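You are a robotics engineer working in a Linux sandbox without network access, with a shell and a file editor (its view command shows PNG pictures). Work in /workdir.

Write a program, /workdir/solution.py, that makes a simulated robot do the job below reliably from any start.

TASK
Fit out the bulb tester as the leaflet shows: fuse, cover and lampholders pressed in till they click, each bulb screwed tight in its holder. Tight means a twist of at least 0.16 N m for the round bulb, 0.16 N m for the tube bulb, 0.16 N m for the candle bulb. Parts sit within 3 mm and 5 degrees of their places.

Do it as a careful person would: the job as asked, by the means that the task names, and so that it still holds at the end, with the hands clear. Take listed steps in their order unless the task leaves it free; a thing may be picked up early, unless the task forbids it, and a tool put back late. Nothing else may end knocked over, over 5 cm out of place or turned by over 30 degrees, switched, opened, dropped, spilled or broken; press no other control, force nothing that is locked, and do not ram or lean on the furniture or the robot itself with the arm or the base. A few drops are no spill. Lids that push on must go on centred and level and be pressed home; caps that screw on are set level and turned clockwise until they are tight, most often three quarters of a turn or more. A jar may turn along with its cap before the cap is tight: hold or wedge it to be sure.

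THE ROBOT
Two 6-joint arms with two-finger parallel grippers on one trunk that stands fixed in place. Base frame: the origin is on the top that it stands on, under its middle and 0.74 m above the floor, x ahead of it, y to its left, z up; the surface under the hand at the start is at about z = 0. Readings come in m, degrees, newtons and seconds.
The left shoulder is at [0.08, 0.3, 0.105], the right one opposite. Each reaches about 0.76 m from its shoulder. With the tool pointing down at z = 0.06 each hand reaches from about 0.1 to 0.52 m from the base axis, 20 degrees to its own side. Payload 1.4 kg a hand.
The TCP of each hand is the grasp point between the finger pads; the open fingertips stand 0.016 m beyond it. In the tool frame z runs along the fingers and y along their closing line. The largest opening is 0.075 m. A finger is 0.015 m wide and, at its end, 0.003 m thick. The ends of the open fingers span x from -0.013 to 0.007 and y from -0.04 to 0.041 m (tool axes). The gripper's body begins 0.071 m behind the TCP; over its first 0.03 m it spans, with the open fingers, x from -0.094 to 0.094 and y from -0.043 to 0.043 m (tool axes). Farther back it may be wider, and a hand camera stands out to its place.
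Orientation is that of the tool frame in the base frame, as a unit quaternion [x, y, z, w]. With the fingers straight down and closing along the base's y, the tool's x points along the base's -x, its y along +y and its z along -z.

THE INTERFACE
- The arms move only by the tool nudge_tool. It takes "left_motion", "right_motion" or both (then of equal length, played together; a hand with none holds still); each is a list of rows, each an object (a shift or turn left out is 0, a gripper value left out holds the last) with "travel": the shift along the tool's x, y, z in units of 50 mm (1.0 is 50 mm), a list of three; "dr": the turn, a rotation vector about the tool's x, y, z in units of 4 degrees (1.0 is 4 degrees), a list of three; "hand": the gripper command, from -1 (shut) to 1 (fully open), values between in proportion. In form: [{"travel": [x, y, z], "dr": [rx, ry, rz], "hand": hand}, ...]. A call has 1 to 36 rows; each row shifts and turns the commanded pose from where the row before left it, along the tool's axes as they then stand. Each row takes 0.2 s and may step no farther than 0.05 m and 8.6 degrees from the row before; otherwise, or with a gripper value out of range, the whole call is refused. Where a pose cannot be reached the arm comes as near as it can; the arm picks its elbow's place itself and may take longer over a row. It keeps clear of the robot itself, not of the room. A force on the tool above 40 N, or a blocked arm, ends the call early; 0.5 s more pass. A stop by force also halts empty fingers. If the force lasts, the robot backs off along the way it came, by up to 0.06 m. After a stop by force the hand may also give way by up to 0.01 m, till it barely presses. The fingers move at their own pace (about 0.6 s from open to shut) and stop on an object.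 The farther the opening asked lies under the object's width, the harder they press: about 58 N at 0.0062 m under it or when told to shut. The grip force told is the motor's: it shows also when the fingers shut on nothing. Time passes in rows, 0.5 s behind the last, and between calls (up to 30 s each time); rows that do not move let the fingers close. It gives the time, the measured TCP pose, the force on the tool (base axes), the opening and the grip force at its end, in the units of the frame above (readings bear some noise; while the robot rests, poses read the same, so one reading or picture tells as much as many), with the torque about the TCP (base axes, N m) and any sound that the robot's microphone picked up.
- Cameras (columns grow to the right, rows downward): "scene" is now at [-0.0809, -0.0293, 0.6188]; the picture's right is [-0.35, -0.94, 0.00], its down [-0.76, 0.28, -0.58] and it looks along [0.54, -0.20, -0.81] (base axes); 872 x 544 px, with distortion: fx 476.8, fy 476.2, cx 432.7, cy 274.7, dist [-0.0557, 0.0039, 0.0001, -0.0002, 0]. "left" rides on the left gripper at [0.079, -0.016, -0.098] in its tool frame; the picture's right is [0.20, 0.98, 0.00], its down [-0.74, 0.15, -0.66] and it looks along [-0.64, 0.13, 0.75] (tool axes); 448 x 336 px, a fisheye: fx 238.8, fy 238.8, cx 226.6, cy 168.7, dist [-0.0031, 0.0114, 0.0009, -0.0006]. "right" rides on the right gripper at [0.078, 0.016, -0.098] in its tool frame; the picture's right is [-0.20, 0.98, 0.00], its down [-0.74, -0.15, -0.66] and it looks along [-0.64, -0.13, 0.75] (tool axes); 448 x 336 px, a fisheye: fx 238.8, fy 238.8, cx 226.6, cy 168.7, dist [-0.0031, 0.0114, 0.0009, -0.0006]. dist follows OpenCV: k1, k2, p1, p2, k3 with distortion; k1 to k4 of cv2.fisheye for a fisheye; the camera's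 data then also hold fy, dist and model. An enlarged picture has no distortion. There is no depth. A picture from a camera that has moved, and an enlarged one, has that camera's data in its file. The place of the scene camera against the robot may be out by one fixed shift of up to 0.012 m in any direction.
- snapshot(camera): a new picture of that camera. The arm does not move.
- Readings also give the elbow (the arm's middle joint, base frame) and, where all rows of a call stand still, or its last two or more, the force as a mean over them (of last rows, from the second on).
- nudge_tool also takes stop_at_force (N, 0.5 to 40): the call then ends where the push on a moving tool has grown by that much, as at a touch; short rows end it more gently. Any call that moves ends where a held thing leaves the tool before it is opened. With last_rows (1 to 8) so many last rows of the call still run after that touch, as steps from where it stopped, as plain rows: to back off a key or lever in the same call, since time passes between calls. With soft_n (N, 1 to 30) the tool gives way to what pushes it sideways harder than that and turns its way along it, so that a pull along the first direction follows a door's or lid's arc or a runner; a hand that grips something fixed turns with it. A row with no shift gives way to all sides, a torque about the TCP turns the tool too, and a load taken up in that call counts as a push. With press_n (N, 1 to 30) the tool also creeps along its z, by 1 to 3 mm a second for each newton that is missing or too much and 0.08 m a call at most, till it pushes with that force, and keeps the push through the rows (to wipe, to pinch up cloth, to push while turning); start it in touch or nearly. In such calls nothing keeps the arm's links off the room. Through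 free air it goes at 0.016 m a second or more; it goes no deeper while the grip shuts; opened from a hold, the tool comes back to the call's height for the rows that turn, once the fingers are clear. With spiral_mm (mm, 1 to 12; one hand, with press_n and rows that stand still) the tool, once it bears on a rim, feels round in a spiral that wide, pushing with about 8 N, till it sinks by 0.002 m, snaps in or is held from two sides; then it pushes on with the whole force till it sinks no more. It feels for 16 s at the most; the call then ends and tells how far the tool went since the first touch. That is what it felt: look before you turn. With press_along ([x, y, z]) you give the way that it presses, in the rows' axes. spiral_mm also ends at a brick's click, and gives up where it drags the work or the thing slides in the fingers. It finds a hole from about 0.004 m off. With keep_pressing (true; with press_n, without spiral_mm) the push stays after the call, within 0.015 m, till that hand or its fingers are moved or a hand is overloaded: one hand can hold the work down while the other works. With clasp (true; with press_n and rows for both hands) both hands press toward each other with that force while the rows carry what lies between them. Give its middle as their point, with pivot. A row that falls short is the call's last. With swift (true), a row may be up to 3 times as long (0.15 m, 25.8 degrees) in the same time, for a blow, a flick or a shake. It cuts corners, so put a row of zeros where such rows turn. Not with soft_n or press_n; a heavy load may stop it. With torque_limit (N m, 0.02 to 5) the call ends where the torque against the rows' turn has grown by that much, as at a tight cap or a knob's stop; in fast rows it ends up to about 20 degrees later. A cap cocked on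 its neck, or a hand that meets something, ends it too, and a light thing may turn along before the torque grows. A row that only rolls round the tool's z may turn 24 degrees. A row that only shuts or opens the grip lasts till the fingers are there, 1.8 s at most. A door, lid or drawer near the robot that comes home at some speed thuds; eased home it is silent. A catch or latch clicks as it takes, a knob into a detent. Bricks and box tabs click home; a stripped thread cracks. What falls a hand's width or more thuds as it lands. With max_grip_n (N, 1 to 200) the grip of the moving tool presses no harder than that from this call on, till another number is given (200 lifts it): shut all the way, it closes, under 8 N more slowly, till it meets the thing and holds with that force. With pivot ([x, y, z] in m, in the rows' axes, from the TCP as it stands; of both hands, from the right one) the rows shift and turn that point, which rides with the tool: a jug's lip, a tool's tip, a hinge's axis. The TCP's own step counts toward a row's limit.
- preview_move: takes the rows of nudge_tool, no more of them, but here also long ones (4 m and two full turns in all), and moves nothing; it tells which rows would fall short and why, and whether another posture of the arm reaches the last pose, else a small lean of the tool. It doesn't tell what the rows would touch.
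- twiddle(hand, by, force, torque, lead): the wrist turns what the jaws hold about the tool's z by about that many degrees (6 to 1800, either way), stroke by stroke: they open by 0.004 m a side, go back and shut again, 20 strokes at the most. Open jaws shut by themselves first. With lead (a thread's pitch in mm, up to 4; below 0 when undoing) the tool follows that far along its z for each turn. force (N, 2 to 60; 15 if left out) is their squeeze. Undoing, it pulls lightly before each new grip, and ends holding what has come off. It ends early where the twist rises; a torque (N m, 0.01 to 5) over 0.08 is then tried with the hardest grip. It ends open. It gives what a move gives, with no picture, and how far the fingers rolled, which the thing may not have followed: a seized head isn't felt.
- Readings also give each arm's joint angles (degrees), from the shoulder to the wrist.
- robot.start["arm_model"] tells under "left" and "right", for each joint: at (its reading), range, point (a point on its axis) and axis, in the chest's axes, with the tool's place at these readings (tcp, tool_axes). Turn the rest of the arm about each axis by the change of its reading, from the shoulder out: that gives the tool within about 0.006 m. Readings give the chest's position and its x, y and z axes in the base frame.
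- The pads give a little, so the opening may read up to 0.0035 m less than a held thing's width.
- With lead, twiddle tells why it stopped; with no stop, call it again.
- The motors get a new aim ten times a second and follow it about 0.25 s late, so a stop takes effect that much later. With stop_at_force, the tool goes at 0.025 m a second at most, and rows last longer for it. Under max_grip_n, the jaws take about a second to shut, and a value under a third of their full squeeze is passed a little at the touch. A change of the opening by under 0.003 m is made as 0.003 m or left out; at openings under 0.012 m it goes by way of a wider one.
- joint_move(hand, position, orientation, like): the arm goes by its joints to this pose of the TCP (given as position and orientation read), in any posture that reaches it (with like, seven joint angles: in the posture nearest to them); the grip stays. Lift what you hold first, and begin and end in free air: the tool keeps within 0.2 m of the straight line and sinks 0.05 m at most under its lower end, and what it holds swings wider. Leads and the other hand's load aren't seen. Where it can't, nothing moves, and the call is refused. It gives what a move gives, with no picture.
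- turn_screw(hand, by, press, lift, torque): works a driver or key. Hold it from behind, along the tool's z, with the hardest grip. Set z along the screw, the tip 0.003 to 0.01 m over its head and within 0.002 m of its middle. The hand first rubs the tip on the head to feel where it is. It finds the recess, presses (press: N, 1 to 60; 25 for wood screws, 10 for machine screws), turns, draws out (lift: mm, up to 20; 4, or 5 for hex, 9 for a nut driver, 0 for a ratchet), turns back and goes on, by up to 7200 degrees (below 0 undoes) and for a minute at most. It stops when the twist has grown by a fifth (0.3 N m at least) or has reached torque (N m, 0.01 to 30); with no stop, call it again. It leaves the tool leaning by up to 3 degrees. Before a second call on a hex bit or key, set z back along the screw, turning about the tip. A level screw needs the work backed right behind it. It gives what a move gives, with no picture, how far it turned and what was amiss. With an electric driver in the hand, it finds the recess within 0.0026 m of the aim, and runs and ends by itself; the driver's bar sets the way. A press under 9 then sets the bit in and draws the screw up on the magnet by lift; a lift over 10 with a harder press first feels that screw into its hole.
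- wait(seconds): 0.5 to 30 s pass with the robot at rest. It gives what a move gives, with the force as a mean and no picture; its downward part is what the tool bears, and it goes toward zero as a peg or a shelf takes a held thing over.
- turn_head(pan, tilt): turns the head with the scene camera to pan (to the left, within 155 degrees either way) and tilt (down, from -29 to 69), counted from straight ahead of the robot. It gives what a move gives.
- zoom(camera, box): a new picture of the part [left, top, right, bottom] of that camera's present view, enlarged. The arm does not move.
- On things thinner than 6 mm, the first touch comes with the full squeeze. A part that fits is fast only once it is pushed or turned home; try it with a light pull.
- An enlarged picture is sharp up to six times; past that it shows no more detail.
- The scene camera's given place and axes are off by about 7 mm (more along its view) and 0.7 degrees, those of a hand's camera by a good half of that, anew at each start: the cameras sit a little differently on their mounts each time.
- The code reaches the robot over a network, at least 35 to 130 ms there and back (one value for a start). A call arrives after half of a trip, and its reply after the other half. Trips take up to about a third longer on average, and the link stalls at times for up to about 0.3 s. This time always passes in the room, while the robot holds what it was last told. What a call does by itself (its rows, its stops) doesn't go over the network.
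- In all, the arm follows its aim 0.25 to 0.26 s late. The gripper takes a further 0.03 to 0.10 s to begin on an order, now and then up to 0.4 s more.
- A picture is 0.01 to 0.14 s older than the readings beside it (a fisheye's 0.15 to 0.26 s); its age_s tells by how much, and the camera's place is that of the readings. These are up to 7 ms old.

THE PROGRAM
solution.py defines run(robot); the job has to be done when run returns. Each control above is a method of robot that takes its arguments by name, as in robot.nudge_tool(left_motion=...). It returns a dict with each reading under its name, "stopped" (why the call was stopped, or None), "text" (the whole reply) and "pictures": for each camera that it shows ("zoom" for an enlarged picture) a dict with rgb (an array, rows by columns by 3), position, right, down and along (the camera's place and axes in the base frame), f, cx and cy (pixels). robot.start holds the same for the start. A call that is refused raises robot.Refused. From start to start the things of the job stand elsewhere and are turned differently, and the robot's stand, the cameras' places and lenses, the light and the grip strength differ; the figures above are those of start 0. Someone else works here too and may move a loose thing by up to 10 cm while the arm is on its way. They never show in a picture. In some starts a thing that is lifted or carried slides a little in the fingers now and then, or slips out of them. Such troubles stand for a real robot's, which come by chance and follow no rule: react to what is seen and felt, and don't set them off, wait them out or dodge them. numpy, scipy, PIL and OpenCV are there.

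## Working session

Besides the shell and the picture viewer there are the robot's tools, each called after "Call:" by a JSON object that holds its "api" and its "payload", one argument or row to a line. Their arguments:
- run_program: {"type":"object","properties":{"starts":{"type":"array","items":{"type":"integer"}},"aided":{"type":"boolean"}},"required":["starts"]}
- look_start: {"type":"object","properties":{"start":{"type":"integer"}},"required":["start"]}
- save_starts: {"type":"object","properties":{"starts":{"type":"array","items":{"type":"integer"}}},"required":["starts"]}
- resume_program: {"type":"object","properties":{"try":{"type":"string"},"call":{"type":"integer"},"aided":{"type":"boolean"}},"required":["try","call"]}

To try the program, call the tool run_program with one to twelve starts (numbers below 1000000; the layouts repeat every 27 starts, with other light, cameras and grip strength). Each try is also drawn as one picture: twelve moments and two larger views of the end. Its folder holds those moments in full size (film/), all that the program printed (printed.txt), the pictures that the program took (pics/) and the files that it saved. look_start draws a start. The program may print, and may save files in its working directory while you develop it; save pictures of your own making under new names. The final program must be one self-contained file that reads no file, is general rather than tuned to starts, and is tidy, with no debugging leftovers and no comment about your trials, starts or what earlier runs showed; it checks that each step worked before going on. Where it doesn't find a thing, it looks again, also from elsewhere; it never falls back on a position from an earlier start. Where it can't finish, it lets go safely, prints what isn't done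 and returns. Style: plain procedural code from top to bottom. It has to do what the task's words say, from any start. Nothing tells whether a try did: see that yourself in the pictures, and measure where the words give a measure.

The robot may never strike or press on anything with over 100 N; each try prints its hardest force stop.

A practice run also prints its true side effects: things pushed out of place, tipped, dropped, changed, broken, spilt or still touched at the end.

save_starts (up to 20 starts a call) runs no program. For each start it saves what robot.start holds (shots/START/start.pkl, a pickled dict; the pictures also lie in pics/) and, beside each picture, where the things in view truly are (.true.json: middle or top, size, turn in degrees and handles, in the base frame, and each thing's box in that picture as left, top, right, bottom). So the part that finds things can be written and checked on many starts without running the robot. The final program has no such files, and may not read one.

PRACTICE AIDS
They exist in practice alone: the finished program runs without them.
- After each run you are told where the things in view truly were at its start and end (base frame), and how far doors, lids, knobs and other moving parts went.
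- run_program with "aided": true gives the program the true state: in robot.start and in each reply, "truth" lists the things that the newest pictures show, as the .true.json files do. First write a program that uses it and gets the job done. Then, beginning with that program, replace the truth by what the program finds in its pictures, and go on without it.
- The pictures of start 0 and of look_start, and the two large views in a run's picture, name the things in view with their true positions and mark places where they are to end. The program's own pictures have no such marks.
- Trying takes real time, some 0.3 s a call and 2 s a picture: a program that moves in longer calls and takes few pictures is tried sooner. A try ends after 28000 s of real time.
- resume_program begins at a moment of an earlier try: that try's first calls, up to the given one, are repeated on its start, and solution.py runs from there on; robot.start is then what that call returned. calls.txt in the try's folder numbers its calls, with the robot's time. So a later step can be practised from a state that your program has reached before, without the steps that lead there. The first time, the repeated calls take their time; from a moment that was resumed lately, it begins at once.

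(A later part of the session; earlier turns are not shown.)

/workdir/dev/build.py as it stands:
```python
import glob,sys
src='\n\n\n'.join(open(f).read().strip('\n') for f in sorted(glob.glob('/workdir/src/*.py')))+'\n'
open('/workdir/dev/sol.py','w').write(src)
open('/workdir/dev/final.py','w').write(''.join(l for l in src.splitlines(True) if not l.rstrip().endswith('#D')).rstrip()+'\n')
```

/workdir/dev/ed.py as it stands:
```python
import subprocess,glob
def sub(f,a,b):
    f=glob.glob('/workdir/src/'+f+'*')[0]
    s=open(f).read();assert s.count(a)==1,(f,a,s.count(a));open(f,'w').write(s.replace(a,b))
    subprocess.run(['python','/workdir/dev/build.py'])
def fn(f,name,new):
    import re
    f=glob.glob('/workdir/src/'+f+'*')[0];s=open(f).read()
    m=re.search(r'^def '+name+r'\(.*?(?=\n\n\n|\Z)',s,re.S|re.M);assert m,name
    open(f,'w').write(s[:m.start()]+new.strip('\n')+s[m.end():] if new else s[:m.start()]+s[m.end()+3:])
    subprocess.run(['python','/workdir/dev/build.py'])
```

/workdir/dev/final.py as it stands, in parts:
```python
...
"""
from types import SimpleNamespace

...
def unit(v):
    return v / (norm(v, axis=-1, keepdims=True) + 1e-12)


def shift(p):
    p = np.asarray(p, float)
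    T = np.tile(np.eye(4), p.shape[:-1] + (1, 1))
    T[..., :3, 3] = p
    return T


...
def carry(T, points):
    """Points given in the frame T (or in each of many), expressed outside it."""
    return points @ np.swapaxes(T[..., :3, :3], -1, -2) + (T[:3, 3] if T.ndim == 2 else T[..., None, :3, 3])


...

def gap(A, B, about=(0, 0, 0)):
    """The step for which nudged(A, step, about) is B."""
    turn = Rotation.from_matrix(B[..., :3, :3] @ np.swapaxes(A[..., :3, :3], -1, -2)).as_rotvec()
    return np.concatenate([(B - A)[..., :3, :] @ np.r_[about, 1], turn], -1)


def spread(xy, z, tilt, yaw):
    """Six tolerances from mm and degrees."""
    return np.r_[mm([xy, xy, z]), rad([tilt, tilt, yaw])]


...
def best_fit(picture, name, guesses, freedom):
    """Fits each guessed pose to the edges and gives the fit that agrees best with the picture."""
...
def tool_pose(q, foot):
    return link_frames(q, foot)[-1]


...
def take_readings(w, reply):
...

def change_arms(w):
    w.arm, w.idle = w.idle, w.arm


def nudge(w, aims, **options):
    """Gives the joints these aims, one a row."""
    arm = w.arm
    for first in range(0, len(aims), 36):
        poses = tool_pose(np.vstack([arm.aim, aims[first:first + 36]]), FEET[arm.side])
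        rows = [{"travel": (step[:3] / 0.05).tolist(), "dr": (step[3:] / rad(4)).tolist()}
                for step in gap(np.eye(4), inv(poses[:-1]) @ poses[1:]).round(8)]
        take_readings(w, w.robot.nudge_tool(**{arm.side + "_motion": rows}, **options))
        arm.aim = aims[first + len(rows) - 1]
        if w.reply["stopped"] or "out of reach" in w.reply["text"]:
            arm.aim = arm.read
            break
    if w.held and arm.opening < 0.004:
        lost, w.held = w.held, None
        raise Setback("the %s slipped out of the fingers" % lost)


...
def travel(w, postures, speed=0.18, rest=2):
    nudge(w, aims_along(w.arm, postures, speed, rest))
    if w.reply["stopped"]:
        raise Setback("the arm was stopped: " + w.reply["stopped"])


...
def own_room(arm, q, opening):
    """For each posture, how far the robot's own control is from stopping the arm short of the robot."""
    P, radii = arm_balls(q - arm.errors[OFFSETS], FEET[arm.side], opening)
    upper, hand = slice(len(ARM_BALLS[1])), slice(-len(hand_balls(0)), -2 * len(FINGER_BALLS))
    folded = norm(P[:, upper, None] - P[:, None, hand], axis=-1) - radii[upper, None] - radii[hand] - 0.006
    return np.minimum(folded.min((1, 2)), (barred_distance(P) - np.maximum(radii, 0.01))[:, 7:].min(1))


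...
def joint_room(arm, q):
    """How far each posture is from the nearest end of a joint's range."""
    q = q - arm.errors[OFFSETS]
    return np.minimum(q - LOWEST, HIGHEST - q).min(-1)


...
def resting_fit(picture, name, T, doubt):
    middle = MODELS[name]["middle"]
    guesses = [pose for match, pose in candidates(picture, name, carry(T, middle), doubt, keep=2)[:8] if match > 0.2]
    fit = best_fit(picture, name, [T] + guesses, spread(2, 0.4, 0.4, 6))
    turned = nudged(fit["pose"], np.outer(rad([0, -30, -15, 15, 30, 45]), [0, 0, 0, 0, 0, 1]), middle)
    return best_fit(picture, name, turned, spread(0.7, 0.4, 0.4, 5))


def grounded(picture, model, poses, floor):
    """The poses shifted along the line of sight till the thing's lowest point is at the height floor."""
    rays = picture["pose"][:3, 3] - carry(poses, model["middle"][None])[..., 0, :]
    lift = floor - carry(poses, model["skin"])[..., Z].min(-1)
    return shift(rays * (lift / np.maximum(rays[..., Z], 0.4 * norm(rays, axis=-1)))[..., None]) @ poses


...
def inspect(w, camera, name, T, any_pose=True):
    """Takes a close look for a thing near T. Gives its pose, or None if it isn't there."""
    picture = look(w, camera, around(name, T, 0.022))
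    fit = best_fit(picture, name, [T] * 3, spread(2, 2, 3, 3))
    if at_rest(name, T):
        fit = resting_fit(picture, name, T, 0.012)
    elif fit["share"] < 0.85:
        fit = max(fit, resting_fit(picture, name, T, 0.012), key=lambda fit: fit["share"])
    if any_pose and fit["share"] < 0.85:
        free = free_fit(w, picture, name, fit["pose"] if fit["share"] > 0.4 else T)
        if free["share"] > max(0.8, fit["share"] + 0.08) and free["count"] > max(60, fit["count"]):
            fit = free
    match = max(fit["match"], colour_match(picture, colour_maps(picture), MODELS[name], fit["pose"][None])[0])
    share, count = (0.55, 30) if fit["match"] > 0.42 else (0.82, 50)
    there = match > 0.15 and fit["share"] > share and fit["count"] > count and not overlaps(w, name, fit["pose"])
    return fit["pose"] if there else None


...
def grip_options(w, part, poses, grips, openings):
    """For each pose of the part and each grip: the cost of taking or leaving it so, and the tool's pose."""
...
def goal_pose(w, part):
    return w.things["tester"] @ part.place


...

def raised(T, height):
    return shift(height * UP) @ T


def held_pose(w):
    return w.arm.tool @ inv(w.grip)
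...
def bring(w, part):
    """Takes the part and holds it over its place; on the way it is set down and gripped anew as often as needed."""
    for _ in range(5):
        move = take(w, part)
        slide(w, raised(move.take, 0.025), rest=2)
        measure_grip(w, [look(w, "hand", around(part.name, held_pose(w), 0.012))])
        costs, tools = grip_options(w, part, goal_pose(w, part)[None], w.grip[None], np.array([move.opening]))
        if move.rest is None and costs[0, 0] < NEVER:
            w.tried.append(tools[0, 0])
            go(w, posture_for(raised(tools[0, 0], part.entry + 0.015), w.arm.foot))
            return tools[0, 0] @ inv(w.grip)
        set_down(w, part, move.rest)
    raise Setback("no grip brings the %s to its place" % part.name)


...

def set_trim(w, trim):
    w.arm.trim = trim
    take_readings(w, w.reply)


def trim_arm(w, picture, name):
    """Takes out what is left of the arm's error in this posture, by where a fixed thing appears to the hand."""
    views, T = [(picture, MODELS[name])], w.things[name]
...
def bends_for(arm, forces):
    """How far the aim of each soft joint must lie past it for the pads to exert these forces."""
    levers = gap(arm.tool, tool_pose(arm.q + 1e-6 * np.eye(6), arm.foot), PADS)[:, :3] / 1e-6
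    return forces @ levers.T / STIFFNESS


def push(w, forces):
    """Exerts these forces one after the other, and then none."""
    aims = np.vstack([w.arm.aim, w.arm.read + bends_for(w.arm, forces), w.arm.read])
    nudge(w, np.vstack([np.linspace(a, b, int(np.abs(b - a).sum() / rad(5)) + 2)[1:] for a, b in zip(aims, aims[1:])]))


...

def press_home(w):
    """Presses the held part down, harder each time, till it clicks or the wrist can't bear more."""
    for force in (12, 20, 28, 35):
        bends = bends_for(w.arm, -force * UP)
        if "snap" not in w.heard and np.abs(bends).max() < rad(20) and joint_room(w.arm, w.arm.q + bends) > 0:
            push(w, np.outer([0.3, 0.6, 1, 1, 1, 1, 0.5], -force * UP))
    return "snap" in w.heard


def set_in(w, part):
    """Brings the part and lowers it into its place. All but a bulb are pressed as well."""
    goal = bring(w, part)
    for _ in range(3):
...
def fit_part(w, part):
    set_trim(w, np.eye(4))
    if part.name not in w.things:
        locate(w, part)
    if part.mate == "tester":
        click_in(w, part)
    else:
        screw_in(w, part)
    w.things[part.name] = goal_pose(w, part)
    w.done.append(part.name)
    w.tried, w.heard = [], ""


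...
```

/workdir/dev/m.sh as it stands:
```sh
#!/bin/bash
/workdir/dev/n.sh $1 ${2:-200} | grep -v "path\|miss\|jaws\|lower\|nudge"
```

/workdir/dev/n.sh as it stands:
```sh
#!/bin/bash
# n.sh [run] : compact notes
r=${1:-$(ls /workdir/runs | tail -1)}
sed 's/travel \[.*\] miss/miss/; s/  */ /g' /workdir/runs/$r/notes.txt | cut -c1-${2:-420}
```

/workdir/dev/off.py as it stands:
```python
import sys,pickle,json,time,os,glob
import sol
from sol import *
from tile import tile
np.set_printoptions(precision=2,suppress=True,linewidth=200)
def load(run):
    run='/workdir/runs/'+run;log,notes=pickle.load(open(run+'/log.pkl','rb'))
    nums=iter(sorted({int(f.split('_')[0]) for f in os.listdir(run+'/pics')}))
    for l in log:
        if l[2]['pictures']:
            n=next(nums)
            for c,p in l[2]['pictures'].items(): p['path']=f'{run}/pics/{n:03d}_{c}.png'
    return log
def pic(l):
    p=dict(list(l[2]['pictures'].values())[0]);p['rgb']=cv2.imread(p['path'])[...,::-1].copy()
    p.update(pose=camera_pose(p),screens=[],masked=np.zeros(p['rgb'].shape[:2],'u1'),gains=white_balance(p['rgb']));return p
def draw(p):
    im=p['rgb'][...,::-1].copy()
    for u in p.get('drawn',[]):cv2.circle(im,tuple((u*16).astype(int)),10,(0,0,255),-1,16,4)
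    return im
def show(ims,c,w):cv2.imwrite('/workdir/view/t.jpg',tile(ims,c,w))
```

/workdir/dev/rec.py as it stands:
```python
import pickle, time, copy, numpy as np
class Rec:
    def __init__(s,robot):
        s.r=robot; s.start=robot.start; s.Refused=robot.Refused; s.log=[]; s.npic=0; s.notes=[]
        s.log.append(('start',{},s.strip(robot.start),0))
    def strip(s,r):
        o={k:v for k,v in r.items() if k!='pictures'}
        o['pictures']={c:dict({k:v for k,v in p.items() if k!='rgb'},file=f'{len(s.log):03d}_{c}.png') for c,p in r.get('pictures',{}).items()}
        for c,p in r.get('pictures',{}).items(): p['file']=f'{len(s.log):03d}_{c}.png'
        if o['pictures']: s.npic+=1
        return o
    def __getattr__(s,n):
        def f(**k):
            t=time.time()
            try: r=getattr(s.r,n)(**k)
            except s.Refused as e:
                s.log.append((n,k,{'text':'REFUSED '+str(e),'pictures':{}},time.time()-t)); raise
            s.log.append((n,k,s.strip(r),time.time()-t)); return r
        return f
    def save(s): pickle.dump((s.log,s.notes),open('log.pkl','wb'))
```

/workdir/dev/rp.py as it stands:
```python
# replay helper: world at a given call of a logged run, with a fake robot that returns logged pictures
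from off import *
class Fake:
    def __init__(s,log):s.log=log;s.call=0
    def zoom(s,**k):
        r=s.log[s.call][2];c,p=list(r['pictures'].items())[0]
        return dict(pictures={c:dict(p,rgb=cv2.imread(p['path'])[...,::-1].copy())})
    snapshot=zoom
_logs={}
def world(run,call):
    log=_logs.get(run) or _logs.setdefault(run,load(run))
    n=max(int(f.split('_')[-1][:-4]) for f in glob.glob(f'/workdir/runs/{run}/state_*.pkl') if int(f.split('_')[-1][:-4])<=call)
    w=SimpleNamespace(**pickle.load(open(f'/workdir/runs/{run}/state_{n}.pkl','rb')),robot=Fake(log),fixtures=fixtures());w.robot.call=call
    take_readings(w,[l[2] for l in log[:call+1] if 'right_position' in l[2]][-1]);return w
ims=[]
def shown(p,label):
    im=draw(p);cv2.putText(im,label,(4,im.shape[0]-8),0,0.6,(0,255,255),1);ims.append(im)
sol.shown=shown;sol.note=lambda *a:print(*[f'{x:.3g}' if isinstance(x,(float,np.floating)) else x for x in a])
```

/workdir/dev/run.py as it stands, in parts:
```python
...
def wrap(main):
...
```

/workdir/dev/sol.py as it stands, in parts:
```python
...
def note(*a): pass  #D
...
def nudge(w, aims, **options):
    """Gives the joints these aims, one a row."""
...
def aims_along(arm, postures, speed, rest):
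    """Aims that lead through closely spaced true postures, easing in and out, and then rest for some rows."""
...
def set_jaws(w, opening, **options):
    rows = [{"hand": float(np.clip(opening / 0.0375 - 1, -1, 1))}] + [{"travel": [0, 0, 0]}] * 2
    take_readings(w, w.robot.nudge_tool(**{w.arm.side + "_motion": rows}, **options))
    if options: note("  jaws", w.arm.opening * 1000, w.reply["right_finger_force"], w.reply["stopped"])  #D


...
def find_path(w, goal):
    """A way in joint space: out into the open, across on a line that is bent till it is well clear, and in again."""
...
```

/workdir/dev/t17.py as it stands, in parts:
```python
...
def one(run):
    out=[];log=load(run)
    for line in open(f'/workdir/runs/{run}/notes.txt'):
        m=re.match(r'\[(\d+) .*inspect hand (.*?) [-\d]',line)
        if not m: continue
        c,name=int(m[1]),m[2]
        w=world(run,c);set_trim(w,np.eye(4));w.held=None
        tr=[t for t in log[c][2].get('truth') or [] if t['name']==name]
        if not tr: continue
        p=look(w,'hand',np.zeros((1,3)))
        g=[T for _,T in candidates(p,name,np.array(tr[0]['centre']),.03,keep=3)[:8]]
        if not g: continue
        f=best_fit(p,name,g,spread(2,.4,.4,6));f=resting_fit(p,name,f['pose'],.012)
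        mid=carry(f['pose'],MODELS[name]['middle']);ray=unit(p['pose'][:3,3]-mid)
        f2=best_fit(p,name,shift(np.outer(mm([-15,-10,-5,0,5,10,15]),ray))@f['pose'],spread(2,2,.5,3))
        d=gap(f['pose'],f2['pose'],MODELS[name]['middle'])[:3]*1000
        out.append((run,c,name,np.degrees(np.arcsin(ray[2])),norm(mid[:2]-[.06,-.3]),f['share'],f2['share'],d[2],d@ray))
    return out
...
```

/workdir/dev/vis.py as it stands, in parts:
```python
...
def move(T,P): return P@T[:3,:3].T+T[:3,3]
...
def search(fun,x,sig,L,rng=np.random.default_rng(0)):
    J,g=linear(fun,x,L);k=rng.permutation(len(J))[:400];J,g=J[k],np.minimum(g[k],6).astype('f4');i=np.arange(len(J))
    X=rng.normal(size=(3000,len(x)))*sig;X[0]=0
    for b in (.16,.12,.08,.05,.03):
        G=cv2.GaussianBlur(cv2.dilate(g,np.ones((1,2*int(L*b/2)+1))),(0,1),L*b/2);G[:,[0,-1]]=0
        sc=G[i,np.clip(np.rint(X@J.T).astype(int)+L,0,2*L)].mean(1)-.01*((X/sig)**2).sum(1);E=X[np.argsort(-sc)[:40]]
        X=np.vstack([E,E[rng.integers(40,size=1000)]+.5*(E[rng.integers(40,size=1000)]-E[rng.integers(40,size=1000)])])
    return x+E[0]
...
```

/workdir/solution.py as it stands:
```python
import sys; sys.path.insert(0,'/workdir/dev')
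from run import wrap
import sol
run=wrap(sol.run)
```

```bash
cd /workdir/dev; ./n.sh 033_start67 200 | grep -B4 -A1 SETBACK; grep -aho "right hand out of reach[^\"]*" ../runs/0{28,29,30,33}*/notes.txt | sed 's/[0-9.]\+/N/g' | sort | uniq -c; python - <<'E'
from ed import *
sub('a','from types import','import re\nfrom types import')
sub('d','''        poses = tool_pose(np.vstack([arm.aim, aims[first:first + 36]]), FEET[arm.side])
''','''        ladder = np.vstack([arm.aim, aims[first:first + 36]])
        poses = tool_pose(ladder, FEET[arm.side])
''')
sub('d','''        arm.aim = aims[first + len(rows) - 1]
''','''        short = re.search(r"out of reach.*?rows? (\\d+)", w.reply["text"])
        arm.aim = ladder[int(short[1]) - 1 if short else -1]
''')
sub('d','''        if w.reply["stopped"] or "out of reach" in w.reply["text"]:
            arm.aim = arm.read
            break
''','''        if w.reply["stopped"] or short and norm(w.reply[arm.side + "_force"]) < 5:
            arm.aim = arm.read
        if w.reply["stopped"] or short:
            break
''')
sub('d','''    if w.held and arm.opening < 0.004:
''','''    if w.held and (arm.opening < 0.004 or "left the tool" in w.reply["text"]):
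''')
sub('d','''    if options: note("  jaws"''','''    if w.reply["stopped"]:
        w.arm.aim = w.arm.read
    if options: note("  jaws"''')
fn('g','press_home','''
def press_home(w):
    """Presses the held part down, harder each time, till it clicks or the arm can't press harder in this posture."""
    arm = w.arm
    for force in (12, 20, 28, 35):
        bends = bends_for(arm, -force * UP)
        free = joint_room(arm, arm.q + bends) > 0 and own_room(arm, arm.q[None] + bends, arm.opening)[0] > 0
        if "snap" not in w.heard and free and np.abs(bends).max() < rad(20):
            push(w, np.outer([0.3, 0.6, 1, 1, 1, 1, 0.5], -force * UP))
            note("press", force, w.heard, w.arm.tool[2, 3] * 1000)  #D
    return "snap" in w.heard
''')
sub('e','''def grounded(''','''def ranged_fit(w, picture, name, fit):
    """Where a resting thing looks too large or too small to the hand camera, corrects the height of the hand."""
    T = fit["pose"]
    steps = np.outer(mm([-18, -12, -6, 6, 12, 18]), unit(picture["pose"][:3, 3] - carry(T, MODELS[name]["middle"])))
    other = best_fit(picture, name, shift(steps) @ T, spread(2, 2, 0.5, 3))
    lift = T[Z, 3] - other["pose"][Z, 3]
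    if other["share"] < max(0.85, fit["share"] + 0.1) or abs(lift) > 0.009:
        return fit
    note("RANGED", name, lift * 1000, fit["share"], other["share"])  #D
    set_trim(w, raised(w.arm.trim, lift))
    picture["pose"] = raised(picture["pose"], lift)
    return dict(other, pose=raised(other["pose"], lift))


def grounded(''')
sub('e','''        fit = resting_fit(picture, name, T, 0.012)
''','''        fit = resting_fit(picture, name, T, 0.012)
        if camera == "hand" and fit["share"] < 0.85:
            fit = ranged_fit(w, picture, name, fit)
''')
sub('e','''(0.55, 30) if fit["match"] > 0.42 else (0.82, 50)''','''(0.55, 30) if fit["match"] > 0.42 else (0.75, 100) if match > 0.6 else (0.82, 50)''')
fn('g','raised','');fn('g','set_trim','')
sub('a','''def gap(''','''def raised(T, height):
    return shift(height * UP) @ T


def gap(''')
sub('d','''def change_arms(''','''def set_trim(w, trim):
    """Sets a correction of the arm's pose that holds only near its present posture."""
    w.arm.trim = trim
    take_readings(w, w.reply)


def change_arms(''')
sub('g','''        costs, tools = grip_options(w, part, goal_pose(w, part)[None], w.grip[None], np.array([move.opening]))
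''','''        set_trim(w, np.eye(4))
        costs, tools = grip_options(w, part, goal_pose(w, part)[None], w.grip[None], np.array([move.opening]))
''')
E
cat > t13.py <<'E'
from rp import *
w=world('033_start58',80);T=inspect(w,'hand','cartridge fuse',w.things['cartridge fuse']);print(T[:3,3]*1000,w.things['cartridge fuse'][:3,3]*1000)
w=world('033_start63',260);a=w.arm
for f in (0,12,20,28):print(own_room(a,a.q[None]+bends_for(a,-f*UP),a.opening))
# presses that the own_room rule would have skipped
import re
for run in sorted(glob.glob('/workdir/runs/03[03]_*')):
    log=load(os.path.basename(run))
    for line in open(run+'/notes.txt'):
        m=re.match(r'\[(\d+) .*\] press (\d+)',line)
        if m:
            w=world(os.path.basename(run),int(m[1]));a=w.arm;r=own_room(a,a.q[None]+bends_for(a,-int(m[2])*UP),a.opening)[0]
            if r<.01:print(run[-11:],line.strip(),r)
E
OMP_NUM_THREADS=1 python t13.py
```

```text
[326 598s r888] miss [ 0.83 -0.23 -0.44] [0.03 0.03 0.12]
[327 600s r889] miss [0.14 0.3 0.42] [ 0.11 -0.02 0.15]
[328 602s r891] jaws 27 31.1 None
[329 604s r893] nudge {} F [-0.4 0.2 -0.3] M [-0.03 0. 0. ] open 0 29.5 ['stopped in row 5 (right hand): the held thing left the tool; the commanded pose is now the measured one']
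[329 604s r893] SETBACK fit_part the tube bulb slipped out of the fingers
[332 609s r896] miss [-0.7 0.95 5.01] [-0.12 -0.56 -0.13]
      1 right hand out of reach, approached as far as the arm can: row N (row N: joint N at its end (N is at the shoulder); short by N m and N degrees)']
      1 right hand out of reach, approached as far as the arm can: row N (row N: the arm can't take that pose from this posture; short by N m and N degrees)
      1 right hand out of reach, approached as far as the arm can: row N (row N: the arm is stretched; short by N m and N degrees)']
     13 right hand out of reach, approached as far as the arm can: row N (row N: the arm would meet the robot's body; short by N m and N degrees)
RANGED cartridge fuse -5.27 0.643 0.944
inspect hand cartridge fuse 0.614 0.614 0.944 185 60.9 False
[ 659.54 -302.21    5.16] [ 645.05 -310.44    4.83]
[0.04]
[0.]
[-0.02]
[-0.04]
033_start27 [245 415s r684] press 20  73 -0.0055112597557810655
033_start63 [260 441s r750] press 12  73.1 0.003856432181015142
033_start63 [261 443s r752] press 20  66.4 -0.019504855877449982
033_start63 [262 444s r753] press 28  66.5 -0.035286904249324014
```

```bash
cd /workdir/dev; cat > drops.py <<'E'
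import sys; sys.path.insert(0,'/workdir/dev')
from run import wrap
import sol, numpy as np
real_go=sol.go;dropped=set();R=np.random.default_rng()
def go(w,goal,rest=1):
    if w.held and w.held not in dropped and R.random()<.75:
        dropped.add(w.held)
        aims=sol.aims_along(w.arm,sol.find_path(w,goal),.18,0)[:R.integers(1,5)]
        sol.nudge(w,aims);sol.note('INJECT',w.held,w.arm.tool[:3,3]*1000)
        sol.set_jaws(w,w.arm.opening+.02);sol.set_jaws(w,0);sol.nudge(w,aims[-1:])
    real_go(w,goal,rest)
sol.go=go
run=wrap(sol.run)
E
cp drops.py ../solution.py
```

```text
(no output)
```

Call:
{"api": "run_program", "payload": {
  "starts": [81,82,84,85,88,90,93,95,96,100,103,107],
  "aided": true
}}

```text
start 81: the program ran to its end; ended at 1684 s after 852 calls; force stops 0; side effects: none; picture: runs/034_start81/film.png
truly, at the start (base frame, m): white lampholder middle [0.186, -0.195, 0.022], turned 150.0 degrees; round bulb middle [0.193, -0.315, 0.019], turned 84.0 degrees; black lampholder middle [0.19, 0.208, 0.022], turned -124.0 degrees; tube bulb middle [0.279, -0.678, 0.014], turned -126.0 degrees; brown lampholder middle [0.432, -0.157, 0.015], turned 127.0 degrees; candle bulb middle [0.373, -0.403, 0.019], turned -73.0 degrees; cartridge fuse middle [0.323, -0.588, 0.005], turned 110.0 degrees; fuse cover middle [0.159, -0.031, 0.014], turned -29.0 degrees; fuse cradle middle [0.32, -0.48, 0.012], turned -90.0 degrees; leaflet middle [0.622, -0.145, 0.133], turned -83.0 degrees; bulb block middle [0.23, -0.49, 0.012], turned -90.0 degrees
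truly, at the end (base frame, m): white lampholder middle [0.34, -0.075, 0.051], turned 89.0 degrees; round bulb middle [0.339, -0.076, 0.096], turned 30.0 degrees; black lampholder middle [0.34, -0.16, 0.05], turned 178.0 degrees; tube bulb middle [0.34, -0.16, 0.101], turned -16.0 degrees; brown lampholder middle [0.34, -0.24, 0.05], turned -2.0 degrees; candle bulb middle [0.34, -0.239, 0.105], turned 58.0 degrees; fuse cover middle [0.34, -0.32, 0.05], turned 90.0 degrees
Setback: the cartridge fuse slipped out of the fingers
Setback: the fuse cover slipped out of the fingers
Setback: the white lampholder slipped out of the fingers
Setback: the white lampholder slipped out of the fingers
Setback: the black lampholder slipped out of the fingers
Setback: the brown lampholder slipped out of the fingers
Setback: the round bulb slipped out of the fingers
Setback: the tube bulb slipped out of the fingers
Setback: the tube bulb slipped out of the fingers
Setback: the candle bulb slipped out of the fingers
The tester is fitted out.

start 82: the program ran to its end; ended at 1832 s after 889 calls; force stops 0; side effects: none; picture: runs/034_start82/film.png
truly, at the start (base frame, m): white lampholder middle [0.17, 0.028, 0.022], turned -130.0 degrees; round bulb middle [0.372, -0.554, 0.019], turned -106.0 degrees; black lampholder middle [0.18, 0.107, 0.022], turned 114.0 degrees; tube bulb middle [0.536, -0.475, 0.052], turned 88.0 degrees; brown lampholder middle [0.189, -0.055, 0.015], turned -93.0 degrees; candle bulb middle [0.332, -0.419, 0.017], turned 106.0 degrees; cartridge fuse middle [0.267, -0.307, 0.005], turned 133.0 degrees; fuse cover middle [0.211, -0.222, 0.014], turned 107.0 degrees; leaflet middle [0.507, 0.065, 0.133], turned -51.0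 degrees; bulb block middle [0.492, -0.428, 0.012], turned -43.0 degrees; fuse cradle middle [0.566, -0.396, 0.012], turned -45.0 degrees
truly, at the end (base frame, m): white lampholder middle [0.293, -0.095, 0.05], turned -136.0 degrees; round bulb middle [0.293, -0.095, 0.095], turned 104.0 degrees; black lampholder middle [0.354, -0.155, 0.05], turned 134.0 degrees; tube bulb middle [0.354, -0.155, 0.101], turned -123.0 degrees; brown lampholder middle [0.41, -0.212, 0.05], turned 43.0 degrees; candle bulb middle [0.409, -0.212, 0.105], turned 57.0 degrees; fuse cover middle [0.467, -0.269, 0.05], turned -45.0 degrees
Setback: the cartridge fuse slipped out of the fingers
Setback: the white lampholder slipped out of the fingers
Setback: the white lampholder does not click
Setback: the black lampholder slipped out of the fingers
Setback: the black lampholder is not where it was
Setback: out of reach
Setback: can't see how the brown lampholder sits in the fingers
Setback: the brown lampholder slipped out of the fingers
Setback: the round bulb slipped out of the fingers
Setback: the tube bulb is not where it was
Setback: the tube bulb slipped out of the fingers
The tester is fitted out.

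start 84: the program ran to its end; ended at 1314 s after 676 calls; force stops 0; side effects: none; picture: runs/034_start84/film.png
truly, at the start (base frame, m): white lampholder middle [0.163, -0.132, 0.022], turned -95.0 degrees; round bulb middle [0.414, -0.422, 0.019], turned -96.0 degrees; black lampholder middle [0.217, 0.153, 0.022], turned -98.0 degrees; tube bulb middle [0.636, -0.525, 0.014], turned 6.0 degrees; brown lampholder middle [0.271, -0.216, 0.015], turned 3.0 degrees; candle bulb middle [0.349, -0.309, 0.017], turned -53.0 degrees; cartridge fuse middle [0.344, -0.186, 0.005], turned 85.0 degrees; fuse cover middle [0.122, -0.011, 0.014], turned 35.0 degrees; bulb block middle [0.509, -0.396, 0.012], turned -45.0 degrees; fuse cradle middle [0.566, -0.325, 0.012], turned -45.0 degrees; leaflet middle [0.547, -0.031, 0.133], turned -43.0 degrees
truly, at the end (base frame, m): white lampholder middle [0.294, -0.025, 0.05], turned -136.0 degrees; round bulb middle [0.294, -0.025, 0.095], turned 29.0 degrees; black lampholder middle [0.353, -0.085, 0.05], turned -136.0 degrees; tube bulb middle [0.353, -0.085, 0.101], turned 103.0 degrees; brown lampholder middle [0.41, -0.141, 0.05], turned -137.0 degrees; candle bulb middle [0.41, -0.141, 0.104], turned 29.0 degrees; fuse cover middle [0.467, -0.198, 0.05], turned -45.0 degrees
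Setback: the cartridge fuse slipped out of the fingers
Setback: the fuse cover slipped out of the fingers
Setback: the white lampholder slipped out of the fingers
Setback: the brown lampholder slipped out of the fingers
Setback: the round bulb slipped out of the fingers
Setback: the tube bulb slipped out of the fingers
Setback: the candle bulb slipped out of the fingers
The tester is fitted out.

start 85: the program ran to its end; ended at 1489 s after 752 calls; force stops 0; side effects: none; picture: runs/034_start85/film.png
truly, at the start (base frame, m): white lampholder middle [0.095, -0.074, 0.022], turned -116.0 degrees; round bulb middle [0.337, -0.249, 0.019], turned 110.0 degrees; black lampholder middle [0.202, 0.071, 0.022], turned -98.0 degrees; tube bulb middle [0.612, -0.426, 0.014], turned -144.0 degrees; brown lampholder middle [0.176, -0.195, 0.015], turned -12.0 degrees; candle bulb middle [0.381, -0.359, 0.017], turned 35.0 degrees; cartridge fuse middle [0.638, -0.317, 0.005], turned 29.0 degrees; fuse cover middle [0.315, -0.166, 0.014], turned -23.0 degrees; leaflet middle [0.54, 0.203, 0.133], turned -52.0 degrees; bulb block middle [0.509, -0.396, 0.012], turned -45.0 degrees; fuse cradle middle [0.566, -0.325, 0.012], turned -45.0 degrees
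truly, at the end (base frame, m): white lampholder middle [0.293, -0.025, 0.05], turned 44.0 degrees; round bulb middle [0.293, -0.025, 0.095], turned -61.0 degrees; black lampholder middle [0.353, -0.085, 0.05], turned -137.0 degrees; tube bulb middle [0.353, -0.085, 0.101], turned 68.0 degrees; brown lampholder middle [0.41, -0.141, 0.05], turned -137.0 degrees; candle bulb middle [0.41, -0.141, 0.105], turned 73.0 degrees; cartridge fuse middle [0.467, -0.198, 0.052], turned -45.0 degrees; fuse cover middle [0.467, -0.198, 0.05], turned -45.0 degrees
Setback: the cartridge fuse slipped out of the fingers
Setback: the grip on the cartridge fuse missed
Setback: the fuse cover slipped out of the fingers
Setback: can't see how the white lampholder sits in the fingers
Setback: the white lampholder slipped out of the fingers
Setback: the white lampholder slipped out of the fingers
Setback: the brown lampholder slipped out of the fingers
Setback: the round bulb slipped out of the fingers
Setback: the tube bulb slipped out of the fingers
Setback: the candle bulb slipped out of the fingers
The tester is fitted out.

start 88: the program ran to its end; ended at 1172 s after 533 calls; force stops 0; side effects: none; picture: runs/034_start88/film.png
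truly, at the start (base frame, m): white lampholder middle [0.256, 0.029, 0.022], turned -33.0 degrees; round bulb middle [0.717, -0.492, 0.019], turned 58.0 degrees; black lampholder middle [0.329, -0.234, 0.022], turned -149.0 degrees; tube bulb middle [0.5, -0.549, 0.014], turned -130.0 degrees; brown lampholder middle [0.099, 0.015, 0.015], turned 116.0 degrees; candle bulb middle [0.77, -0.38, 0.017], turned 35.0 degrees; cartridge fuse middle [0.636, -0.325, 0.005], turned -63.0 degrees; fuse cover middle [0.254, -0.144, 0.014], turned -135.0 degrees; leaflet middle [0.53, 0.082, 0.133], turned -59.0 degrees; bulb block middle [0.544, -0.431, 0.012], turned -45.0 degrees; fuse cradle middle [0.587, -0.352, 0.012], turned -51.0 degrees
truly, at the end (base frame, m): white lampholder middle [0.329, -0.06, 0.05], turned -45.0 degrees; round bulb middle [0.717, -0.492, 0.019], turned 58.0 degrees; black lampholder middle [0.389, -0.12, 0.05], turned -135.0 degrees; tube bulb middle [0.5, -0.549, 0.014], turned -130.0 degrees; brown lampholder middle [0.065, 0.005, 0.015], turned -62.0 degrees; candle bulb middle [0.77, -0.38, 0.017], turned 35.0 degrees; cartridge fuse middle [0.502, -0.233, 0.052], turned 135.0 degrees; fuse cover middle [0.502, -0.233, 0.05], turned -45.0 degrees
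Setback: the cartridge fuse slipped out of the fingers
Setback: the fuse cover slipped out of the fingers
Setback: the brown lampholder slipped out of the fingers
Setback: the brown lampholder slipped out of the fingers
Setback: the brown lampholder is not where it was
Setback: can't find the brown lampholder
Setback: can't find the brown lampholder
Setback: can't find the brown lampholder
Setback: can't find the brown lampholder
Setback: can't find the brown lampholder
Not done: brown lampholder, round bulb, tube bulb, candle bulb

start 90: the program ran to its end; ended at 1423 s after 696 calls; force stops 0; side effects: none; picture: runs/034_start90/film.png
truly, at the start (base frame, m): white lampholder middle [0.17, -0.234, 0.022], turned -133.0 degrees; round bulb middle [0.221, -0.759, 0.019], turned -97.0 degrees; black lampholder middle [0.206, -0.102, 0.022], turned 50.0 degrees; tube bulb middle [0.162, -0.36, 0.014], turned -148.0 degrees; brown lampholder middle [0.365, 0.169, 0.015], turned -46.0 degrees; candle bulb middle [0.247, -0.22, 0.017], turned -111.0 degrees; cartridge fuse middle [0.356, -0.497, 0.005], turned 8.0 degrees; fuse cover middle [0.486, -0.148, 0.014], turned -8.0 degrees; leaflet middle [0.528, -0.406, 0.133], turned -90.0 degrees; fuse cradle middle [0.375, -0.537, 0.012], turned -67.0 degrees; bulb block middle [0.23, -0.59, 0.012], turned -90.0 degrees
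truly, at the end (base frame, m): white lampholder middle [0.34, -0.175, 0.05], turned 89.0 degrees; round bulb middle [0.34, -0.174, 0.095], turned -76.0 degrees; black lampholder middle [0.34, -0.26, 0.05], turned -2.0 degrees; tube bulb middle [0.34, -0.259, 0.101], turned 89.0 degrees; brown lampholder middle [0.34, -0.34, 0.05], turned -92.0 degrees; candle bulb middle [0.34, -0.34, 0.104], turned -74.0 degrees; fuse cover middle [0.34, -0.42, 0.05], turned -91.0 degrees
Setback: the cartridge fuse slipped out of the fingers
Setback: the white lampholder slipped out of the fingers
Setback: the brown lampholder slipped out of the fingers
Setback: the round bulb is not in its holder
Setback: the round bulb slipped out of the fingers
Setback: the tube bulb slipped out of the fingers
Setback: the candle bulb slipped out of the fingers
The tester is fitted out.

start 93: the program ran to its end; ended at 343 s after 169 calls; force stops 0; side effects: none; picture: runs/034_start93/film.png
truly, at the start (base frame, m): white lampholder middle [0.233, -0.331, 0.022], turned 29.0 degrees; round bulb middle [0.471, -0.212, 0.019], turned -82.0 degrees; black lampholder middle [0.241, -0.241, 0.022], turned -5.0 degrees; tube bulb middle [0.398, -0.288, 0.014], turned -70.0 degrees; brown lampholder middle [0.067, -0.145, 0.015], turned -18.0 degrees; candle bulb middle [0.585, -0.286, 0.017], turned -100.0 degrees; cartridge fuse middle [0.681, -0.137, 0.005], turned -99.0 degrees; leaflet middle [0.402, 0.154, 0.133], turned 13.0 degrees; bulb block middle [0.64, -0.22, 0.012], turned 0.0 degrees; fuse cradle middle [0.63, -0.13, 0.012], turned 0.0 degrees
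truly, at the end (base frame, m): white lampholder middle [0.233, -0.331, 0.022], turned 29.0 degrees; round bulb middle [0.471, -0.212, 0.019], turned -82.0 degrees; black lampholder middle [0.241, -0.241, 0.022], turned -5.0 degrees; tube bulb middle [0.398, -0.288, 0.014], turned -70.0 degrees; brown lampholder middle [0.067, -0.145, 0.015], turned -18.0 degrees; candle bulb middle [0.585, -0.286, 0.017], turned -100.0 degrees; cartridge fuse middle [0.721, -0.098, 0.005], turned -102.0 degrees; fuse cover middle [0.151, -0.366, 0.014], turned -153.0 degrees
Setback: the grip on the cartridge fuse missed
Setback: the cartridge fuse is not where it was
Setback: the cartridge fuse slipped out of the fingers
Setback: no way to grip the cartridge fuse
Setback: no way to grip the cartridge fuse
Setback: no way to grip the cartridge fuse
Setback: no way to grip the cartridge fuse
Setback: no way to grip the cartridge fuse
Not done: cartridge fuse, fuse cover, white lampholder, black lampholder, brown lampholder, round bulb, tube bulb, candle bulb

start 95: the program ran to its end; ended at 1340 s after 679 calls; force stops 0; side effects: none; picture: runs/034_start95/film.png
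truly, at the start (base frame, m): white lampholder middle [0.189, 0.027, 0.022], turned -15.0 degrees; round bulb middle [0.412, -0.361, 0.019], turned 4.0 degrees; black lampholder middle [0.153, -0.218, 0.022], turned -76.0 degrees; tube bulb middle [0.295, -0.512, 0.014], turned -112.0 degrees; brown lampholder middle [0.176, -0.148, 0.015], turned -63.0 degrees; candle bulb middle [0.428, -0.628, 0.017], turned 52.0 degrees; cartridge fuse middle [0.545, -0.368, 0.005], turned -118.0 degrees; fuse cover middle [0.313, -0.351, 0.014], turned 27.0 degrees; bulb block middle [0.509, -0.467, 0.012], turned -45.0 degrees; fuse cradle middle [0.593, -0.385, 0.012], turned -59.0 degrees; leaflet middle [0.636, -0.1, 0.133], turned -29.0 degrees
truly, at the end (base frame, m): white lampholder middle [0.293, -0.096, 0.05], turned -46.0 degrees; round bulb middle [0.293, -0.096, 0.095], turned 27.0 degrees; black lampholder middle [0.353, -0.156, 0.05], turned -46.0 degrees; tube bulb middle [0.353, -0.156, 0.101], turned 27.0 degrees; brown lampholder middle [0.41, -0.212, 0.05], turned 133.0 degrees; candle bulb middle [0.41, -0.211, 0.105], turned 37.0 degrees; fuse cover middle [0.467, -0.269, 0.05], turned 135.0 degrees
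Setback: the cartridge fuse slipped out of the fingers
Setback: the fuse cover slipped out of the fingers
Setback: the white lampholder slipped out of the fingers
Setback: the brown lampholder slipped out of the fingers
Setback: the tube bulb slipped out of the fingers
Setback: the candle bulb slipped out of the fingers
The tester is fitted out.

start 96: the program ran to its end; ended at 1318 s after 610 calls; force stops 0; side effects: none; picture: runs/034_start96/film.png
truly, at the start (base frame, m): white lampholder middle [0.297, -0.2, 0.022], turned -56.0 degrees; round bulb middle [0.765, -0.378, 0.019], turned -127.0 degrees; black lampholder middle [0.205, -0.031, 0.022], turned -102.0 degrees; tube bulb middle [0.371, -0.276, 0.014], turned 82.0 degrees; brown lampholder middle [0.476, 0.02, 0.015], turned -50.0 degrees; candle bulb middle [0.246, -0.283, 0.017], turned 171.0 degrees; cartridge fuse middle [0.657, -0.525, 0.005], turned 160.0 degrees; fuse cover middle [0.133, -0.113, 0.014], turned -131.0 degrees; bulb block middle [0.544, -0.431, 0.012], turned -45.0 degrees; fuse cradle middle [0.601, -0.361, 0.012], turned -45.0 degrees; leaflet middle [0.698, 0.056, 0.133], turned -48.0 degrees
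truly, at the end (base frame, m): white lampholder middle [0.329, -0.06, 0.05], turned -45.0 degrees; round bulb middle [0.765, -0.378, 0.019], turned -127.0 degrees; black lampholder middle [0.389, -0.12, 0.05], turned 45.0 degrees; tube bulb middle [0.371, -0.276, 0.014], turned 82.0 degrees; brown lampholder middle [0.558, 0.046, 0.015], turned -127.0 degrees; candle bulb middle [0.246, -0.283, 0.017], turned 171.0 degrees; fuse cover middle [0.502, -0.233, 0.05], turned 135.0 degrees
Setback: the fuse cover slipped out of the fingers
Setback: the white lampholder slipped out of the fingers
Setback: the black lampholder slipped out of the fingers
Setback: the brown lampholder slipped out of the fingers
Setback: can't find the brown lampholder
Setback: can't find the brown lampholder
Setback: can't find the brown lampholder
Setback: can't find the brown lampholder
Setback: can't find the brown lampholder
Setback: can't find the brown lampholder
Setback: can't find the brown lampholder
Not done: brown lampholder, round bulb, tube bulb, candle bulb

start 100: the program ran to its end; ended at 885 s after 405 calls; force stops 0; side effects: none; picture: runs/034_start100/film.png
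truly, at the start (base frame, m): white lampholder middle [0.205, -0.335, 0.022], turned 46.0 degrees; round bulb middle [0.378, -0.281, 0.04], turned -81.0 degrees; black lampholder middle [0.139, 0.19, 0.022], turned -84.0 degrees; tube bulb middle [0.562, -0.26, 0.014], turned 32.0 degrees; brown lampholder middle [0.179, -0.177, 0.015], turned 132.0 degrees; candle bulb middle [0.424, -0.341, 0.017], turned -110.0 degrees; cartridge fuse middle [0.701, -0.311, 0.005], turned -140.0 degrees; fuse cover middle [0.044, -0.079, 0.014], turned 40.0 degrees; bulb block middle [0.509, -0.467, 0.012], turned -45.0 degrees; fuse cradle middle [0.668, -0.349, 0.012], turned -7.0 degrees; leaflet middle [0.577, -0.028, 0.133], turned -35.0 degrees
truly, at the end (base frame, m): white lampholder middle [0.293, -0.096, 0.051], turned -45.0 degrees; round bulb middle [0.325, -0.3, 0.02], turned 1.0 degrees; black lampholder middle [0.171, 0.234, 0.022], turned 98.0 degrees; tube bulb middle [0.562, -0.26, 0.014], turned 32.0 degrees; brown lampholder middle [0.179, -0.177, 0.015], turned 132.0 degrees; candle bulb middle [0.424, -0.383, 0.017], turned -171.0 degrees; fuse cover middle [0.467, -0.269, 0.05], turned -45.0 degrees
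Setback: the cartridge fuse slipped out of the fingers
Setback: something is in the hand's way
Setback: the fuse cover slipped out of the fingers
Setback: the white lampholder slipped out of the fingers
Setback: the black lampholder slipped out of the fingers
Setback: no way to grip the black lampholder
Setback: no way to grip the black lampholder
Setback: no way to grip the black lampholder
Setback: no way to grip the black lampholder
Setback: no way to grip the black lampholder
Setback: no way to grip the black lampholder
Setback: no way to grip the black lampholder
Not done: black lampholder, brown lampholder, round bulb, tube bulb, candle bulb

start 103: the program ran to its end; ended at 1342 s after 666 calls; force stops 0; side effects: none; picture: runs/034_start103/film.png
truly, at the start (base frame, m): white lampholder middle [0.165, -0.256, 0.022], turned 78.0 degrees; round bulb middle [0.302, -0.502, 0.019], turned -73.0 degrees; black lampholder middle [0.157, -0.164, 0.022], turned 118.0 degrees; tube bulb middle [0.327, -0.368, 0.014], turned -42.0 degrees; brown lampholder middle [0.119, 0.05, 0.015], turned -160.0 degrees; candle bulb middle [0.682, -0.264, 0.017], turned 47.0 degrees; cartridge fuse middle [0.58, -0.425, 0.013], turned -54.0 degrees; fuse cover middle [0.075, -0.089, 0.014], turned 95.0 degrees; fuse cradle middle [0.558, -0.389, 0.012], turned -53.0 degrees; bulb block middle [0.509, -0.467, 0.012], turned -45.0 degrees; leaflet middle [0.54, 0.069, 0.133], turned -55.0 degrees
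truly, at the end (base frame, m): white lampholder middle [0.293, -0.095, 0.05], turned 44.0 degrees; round bulb middle [0.293, -0.095, 0.095], turned 59.0 degrees; black lampholder middle [0.354, -0.156, 0.05], turned -47.0 degrees; tube bulb middle [0.353, -0.155, 0.101], turned 30.0 degrees; brown lampholder middle [0.41, -0.212, 0.05], turned 133.0 degrees; candle bulb middle [0.41, -0.211, 0.105], turned 57.0 degrees; fuse cover middle [0.467, -0.269, 0.05], turned 135.0 degrees
Setback: the cartridge fuse slipped out of the fingers
Setback: the black lampholder slipped out of the fingers
Setback: the brown lampholder slipped out of the fingers
Setback: the tube bulb slipped out of the fingers
Setback: the candle bulb slipped out of the fingers
The tester is fitted out.

start 107: the program ran to its end; ended at 1594 s after 797 calls; force stops 0; side effects: none; picture: runs/034_start107/film.png
truly, at the start (base frame, m): white lampholder middle [0.245, -0.153, 0.022], turned -149.0 degrees; round bulb middle [0.676, -0.291, 0.019], turned -55.0 degrees; black lampholder middle [0.172, 0.056, 0.022], turned -5.0 degrees; tube bulb middle [0.52, -0.552, 0.014], turned -82.0 degrees; brown lampholder middle [0.427, -0.294, 0.015], turned -103.0 degrees; candle bulb middle [0.712, -0.47, 0.017], turned -5.0 degrees; cartridge fuse middle [0.606, -0.251, 0.005], turned 45.0 degrees; fuse cover middle [0.299, -0.258, 0.014], turned -37.0 degrees; bulb block middle [0.544, -0.431, 0.012], turned -45.0 degrees; fuse cradle middle [0.601, -0.361, 0.012], turned -45.0 degrees; leaflet middle [0.575, 0.122, 0.133], turned -48.0 degrees
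truly, at the end (base frame, m): white lampholder middle [0.329, -0.06, 0.05], turned -46.0 degrees; round bulb middle [0.328, -0.06, 0.095], turned 0.0 degrees; black lampholder middle [0.389, -0.12, 0.05], turned 43.0 degrees; tube bulb middle [0.388, -0.12, 0.101], turned -2.0 degrees; brown lampholder middle [0.445, -0.177, 0.05], turned 43.0 degrees; candle bulb middle [0.445, -0.177, 0.105], turned 73.0 degrees; cartridge fuse middle [0.502, -0.233, 0.052], turned -45.0 degrees; fuse cover middle [0.502, -0.233, 0.05], turned -45.0 degrees
Setback: the cartridge fuse slipped out of the fingers
Setback: the fuse cover slipped out of the fingers
Setback: the white lampholder slipped out of the fingers
Setback: the black lampholder slipped out of the fingers
Setback: the brown lampholder slipped out of the fingers
Setback: the round bulb slipped out of the fingers
Setback: the tube bulb slipped out of the fingers
Setback: the candle bulb slipped out of the fingers
The tester is fitted out.
```

```bash
cd /workdir/dev; for r in 88 96; do echo == $r; ./m.sh 034_start$r 170 | grep -B22 -m1 "can't find" | grep -v "vs truth"; done
```

```text
== 88
[321 595s r1033] inspect scene brown lampholder 0.387 0.735 0.86 86 30.3 True
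[324 603s r1042] overview -25 0.93 490
[332 629s r1079] FREE FIT 0.556 45 0.634 52 [71.96 -9.77 16.8 ] -0.202
[332 629s r1079] inspect hand brown lampholder 0.422 0.584 0.556 45 14.2 False
[332 629s r1081] awkward brown lampholder 1.55 [0.78] 44.3 at [-8.73 -3.16 21.94] y up -0.0422
[332 629s r1083] plan brown lampholder stop 6 cost 5.6 0.602 0.741 tilts [21.92 21.92] [1. 1.]
[336 642s r1102] FREE FIT 0.494 43 0.776 128 [58.21 7.11 25.53] 0.249
[336 642s r1102] inspect hand brown lampholder 0.237 0.45 0.494 43 16.9 True
[336 642s r1102] SETBACK fit_part the brown lampholder is not where it was
[338 650s r1106] SAVED 338
[341 660s r1125] FREE FIT 0.202 46 0.537 122 [ 458.67 -172.66 59.94] 0.497
[341 660s r1125] inspect scene brown lampholder 0.09 0.09 0.202 46 21 False
[344 668s r1133] overview -25 0.952 517
[345 668s r1148] inspect scene brown lampholder 0.341 0.746 1 95 31 True
[348 676s r1153] overview -55 0.947 464
[349 676s r1158] inspect scene brown lampholder 0.275 0.303 0.875 49 9.87 True
[352 682s r1164] overview 15 0.829 470
[353 682s r1179] FREE FIT 0.21 35 0.99 104 [61.06 7.66 16.01] -0.0982
[353 682s r1179] inspect scene brown lampholder 0.359 0.793 0.99 104 30.1 True
[356 691s r1185] overview -25 0.934 493
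[374 748s r1241] SETBACK fit_part can't find the brown lampholder
== 96
[330 595s r1017] trim 0.944 101 [-1.52 -0.03 0.41] [ 0.01 -0.21 0.3 ]
[331 595s r1023] held 0.752 191 [ 0.03 0.18 -0.49] [ 0.4 0.12 -0.09]
[337 604s r1035] press 12 65.7
[338 607s r1039] press 20 snap 61.8
[338 607s r1039] set in black lampholder [-0.04 -0.45 1.43]
[341 612s r1043] DONE black lampholder
[341 612s r1043] SAVED 341
[341 612s r1048] awkward brown lampholder 0.752 [0.39] 52.2 at [ 0.38 0.41 21.81] y up 0.031
[341 612s r1053] plan brown lampholder stop 5 cost 5.44 0.207 0.206 tilts [20.3 20.3] [-1. -1.]
[345 620s r1061] inspect hand brown lampholder 0.884 0.884 0.987 152 72.8 False
[345 620s r1061] hand sees brown lampholder [ 2. 0.14 -0.49] [ 0.22 -0.2 0.63]
[353 632s r1071] held 0.991 114 [-0.41 0.14 -0.11] [-0.58 -0.35 0.38]
[354 634s r1074] INJECT brown lampholder [477.72 18.27 91.09]
[357 640s r1077] SETBACK fit_part the brown lampholder slipped out of the fingers
[359 642s r1079] SAVED 359
[362 651s r1096] FREE FIT 0.197 45 0.609 140 [ 460.06 -162.61 64.28] 0.5
[362 651s r1096] inspect scene brown lampholder 0.09 0.09 0.197 45 18.1 False
[365 659s r1105] overview -25 0.949 521
[368 665s r1117] overview -55 0.896 518
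[371 670s r1126] overview 15 0.751 530
[374 673s r1134] overview -25 0.902 508
[393 733s r1196] SETBACK fit_part can't find the brown lampholder
```

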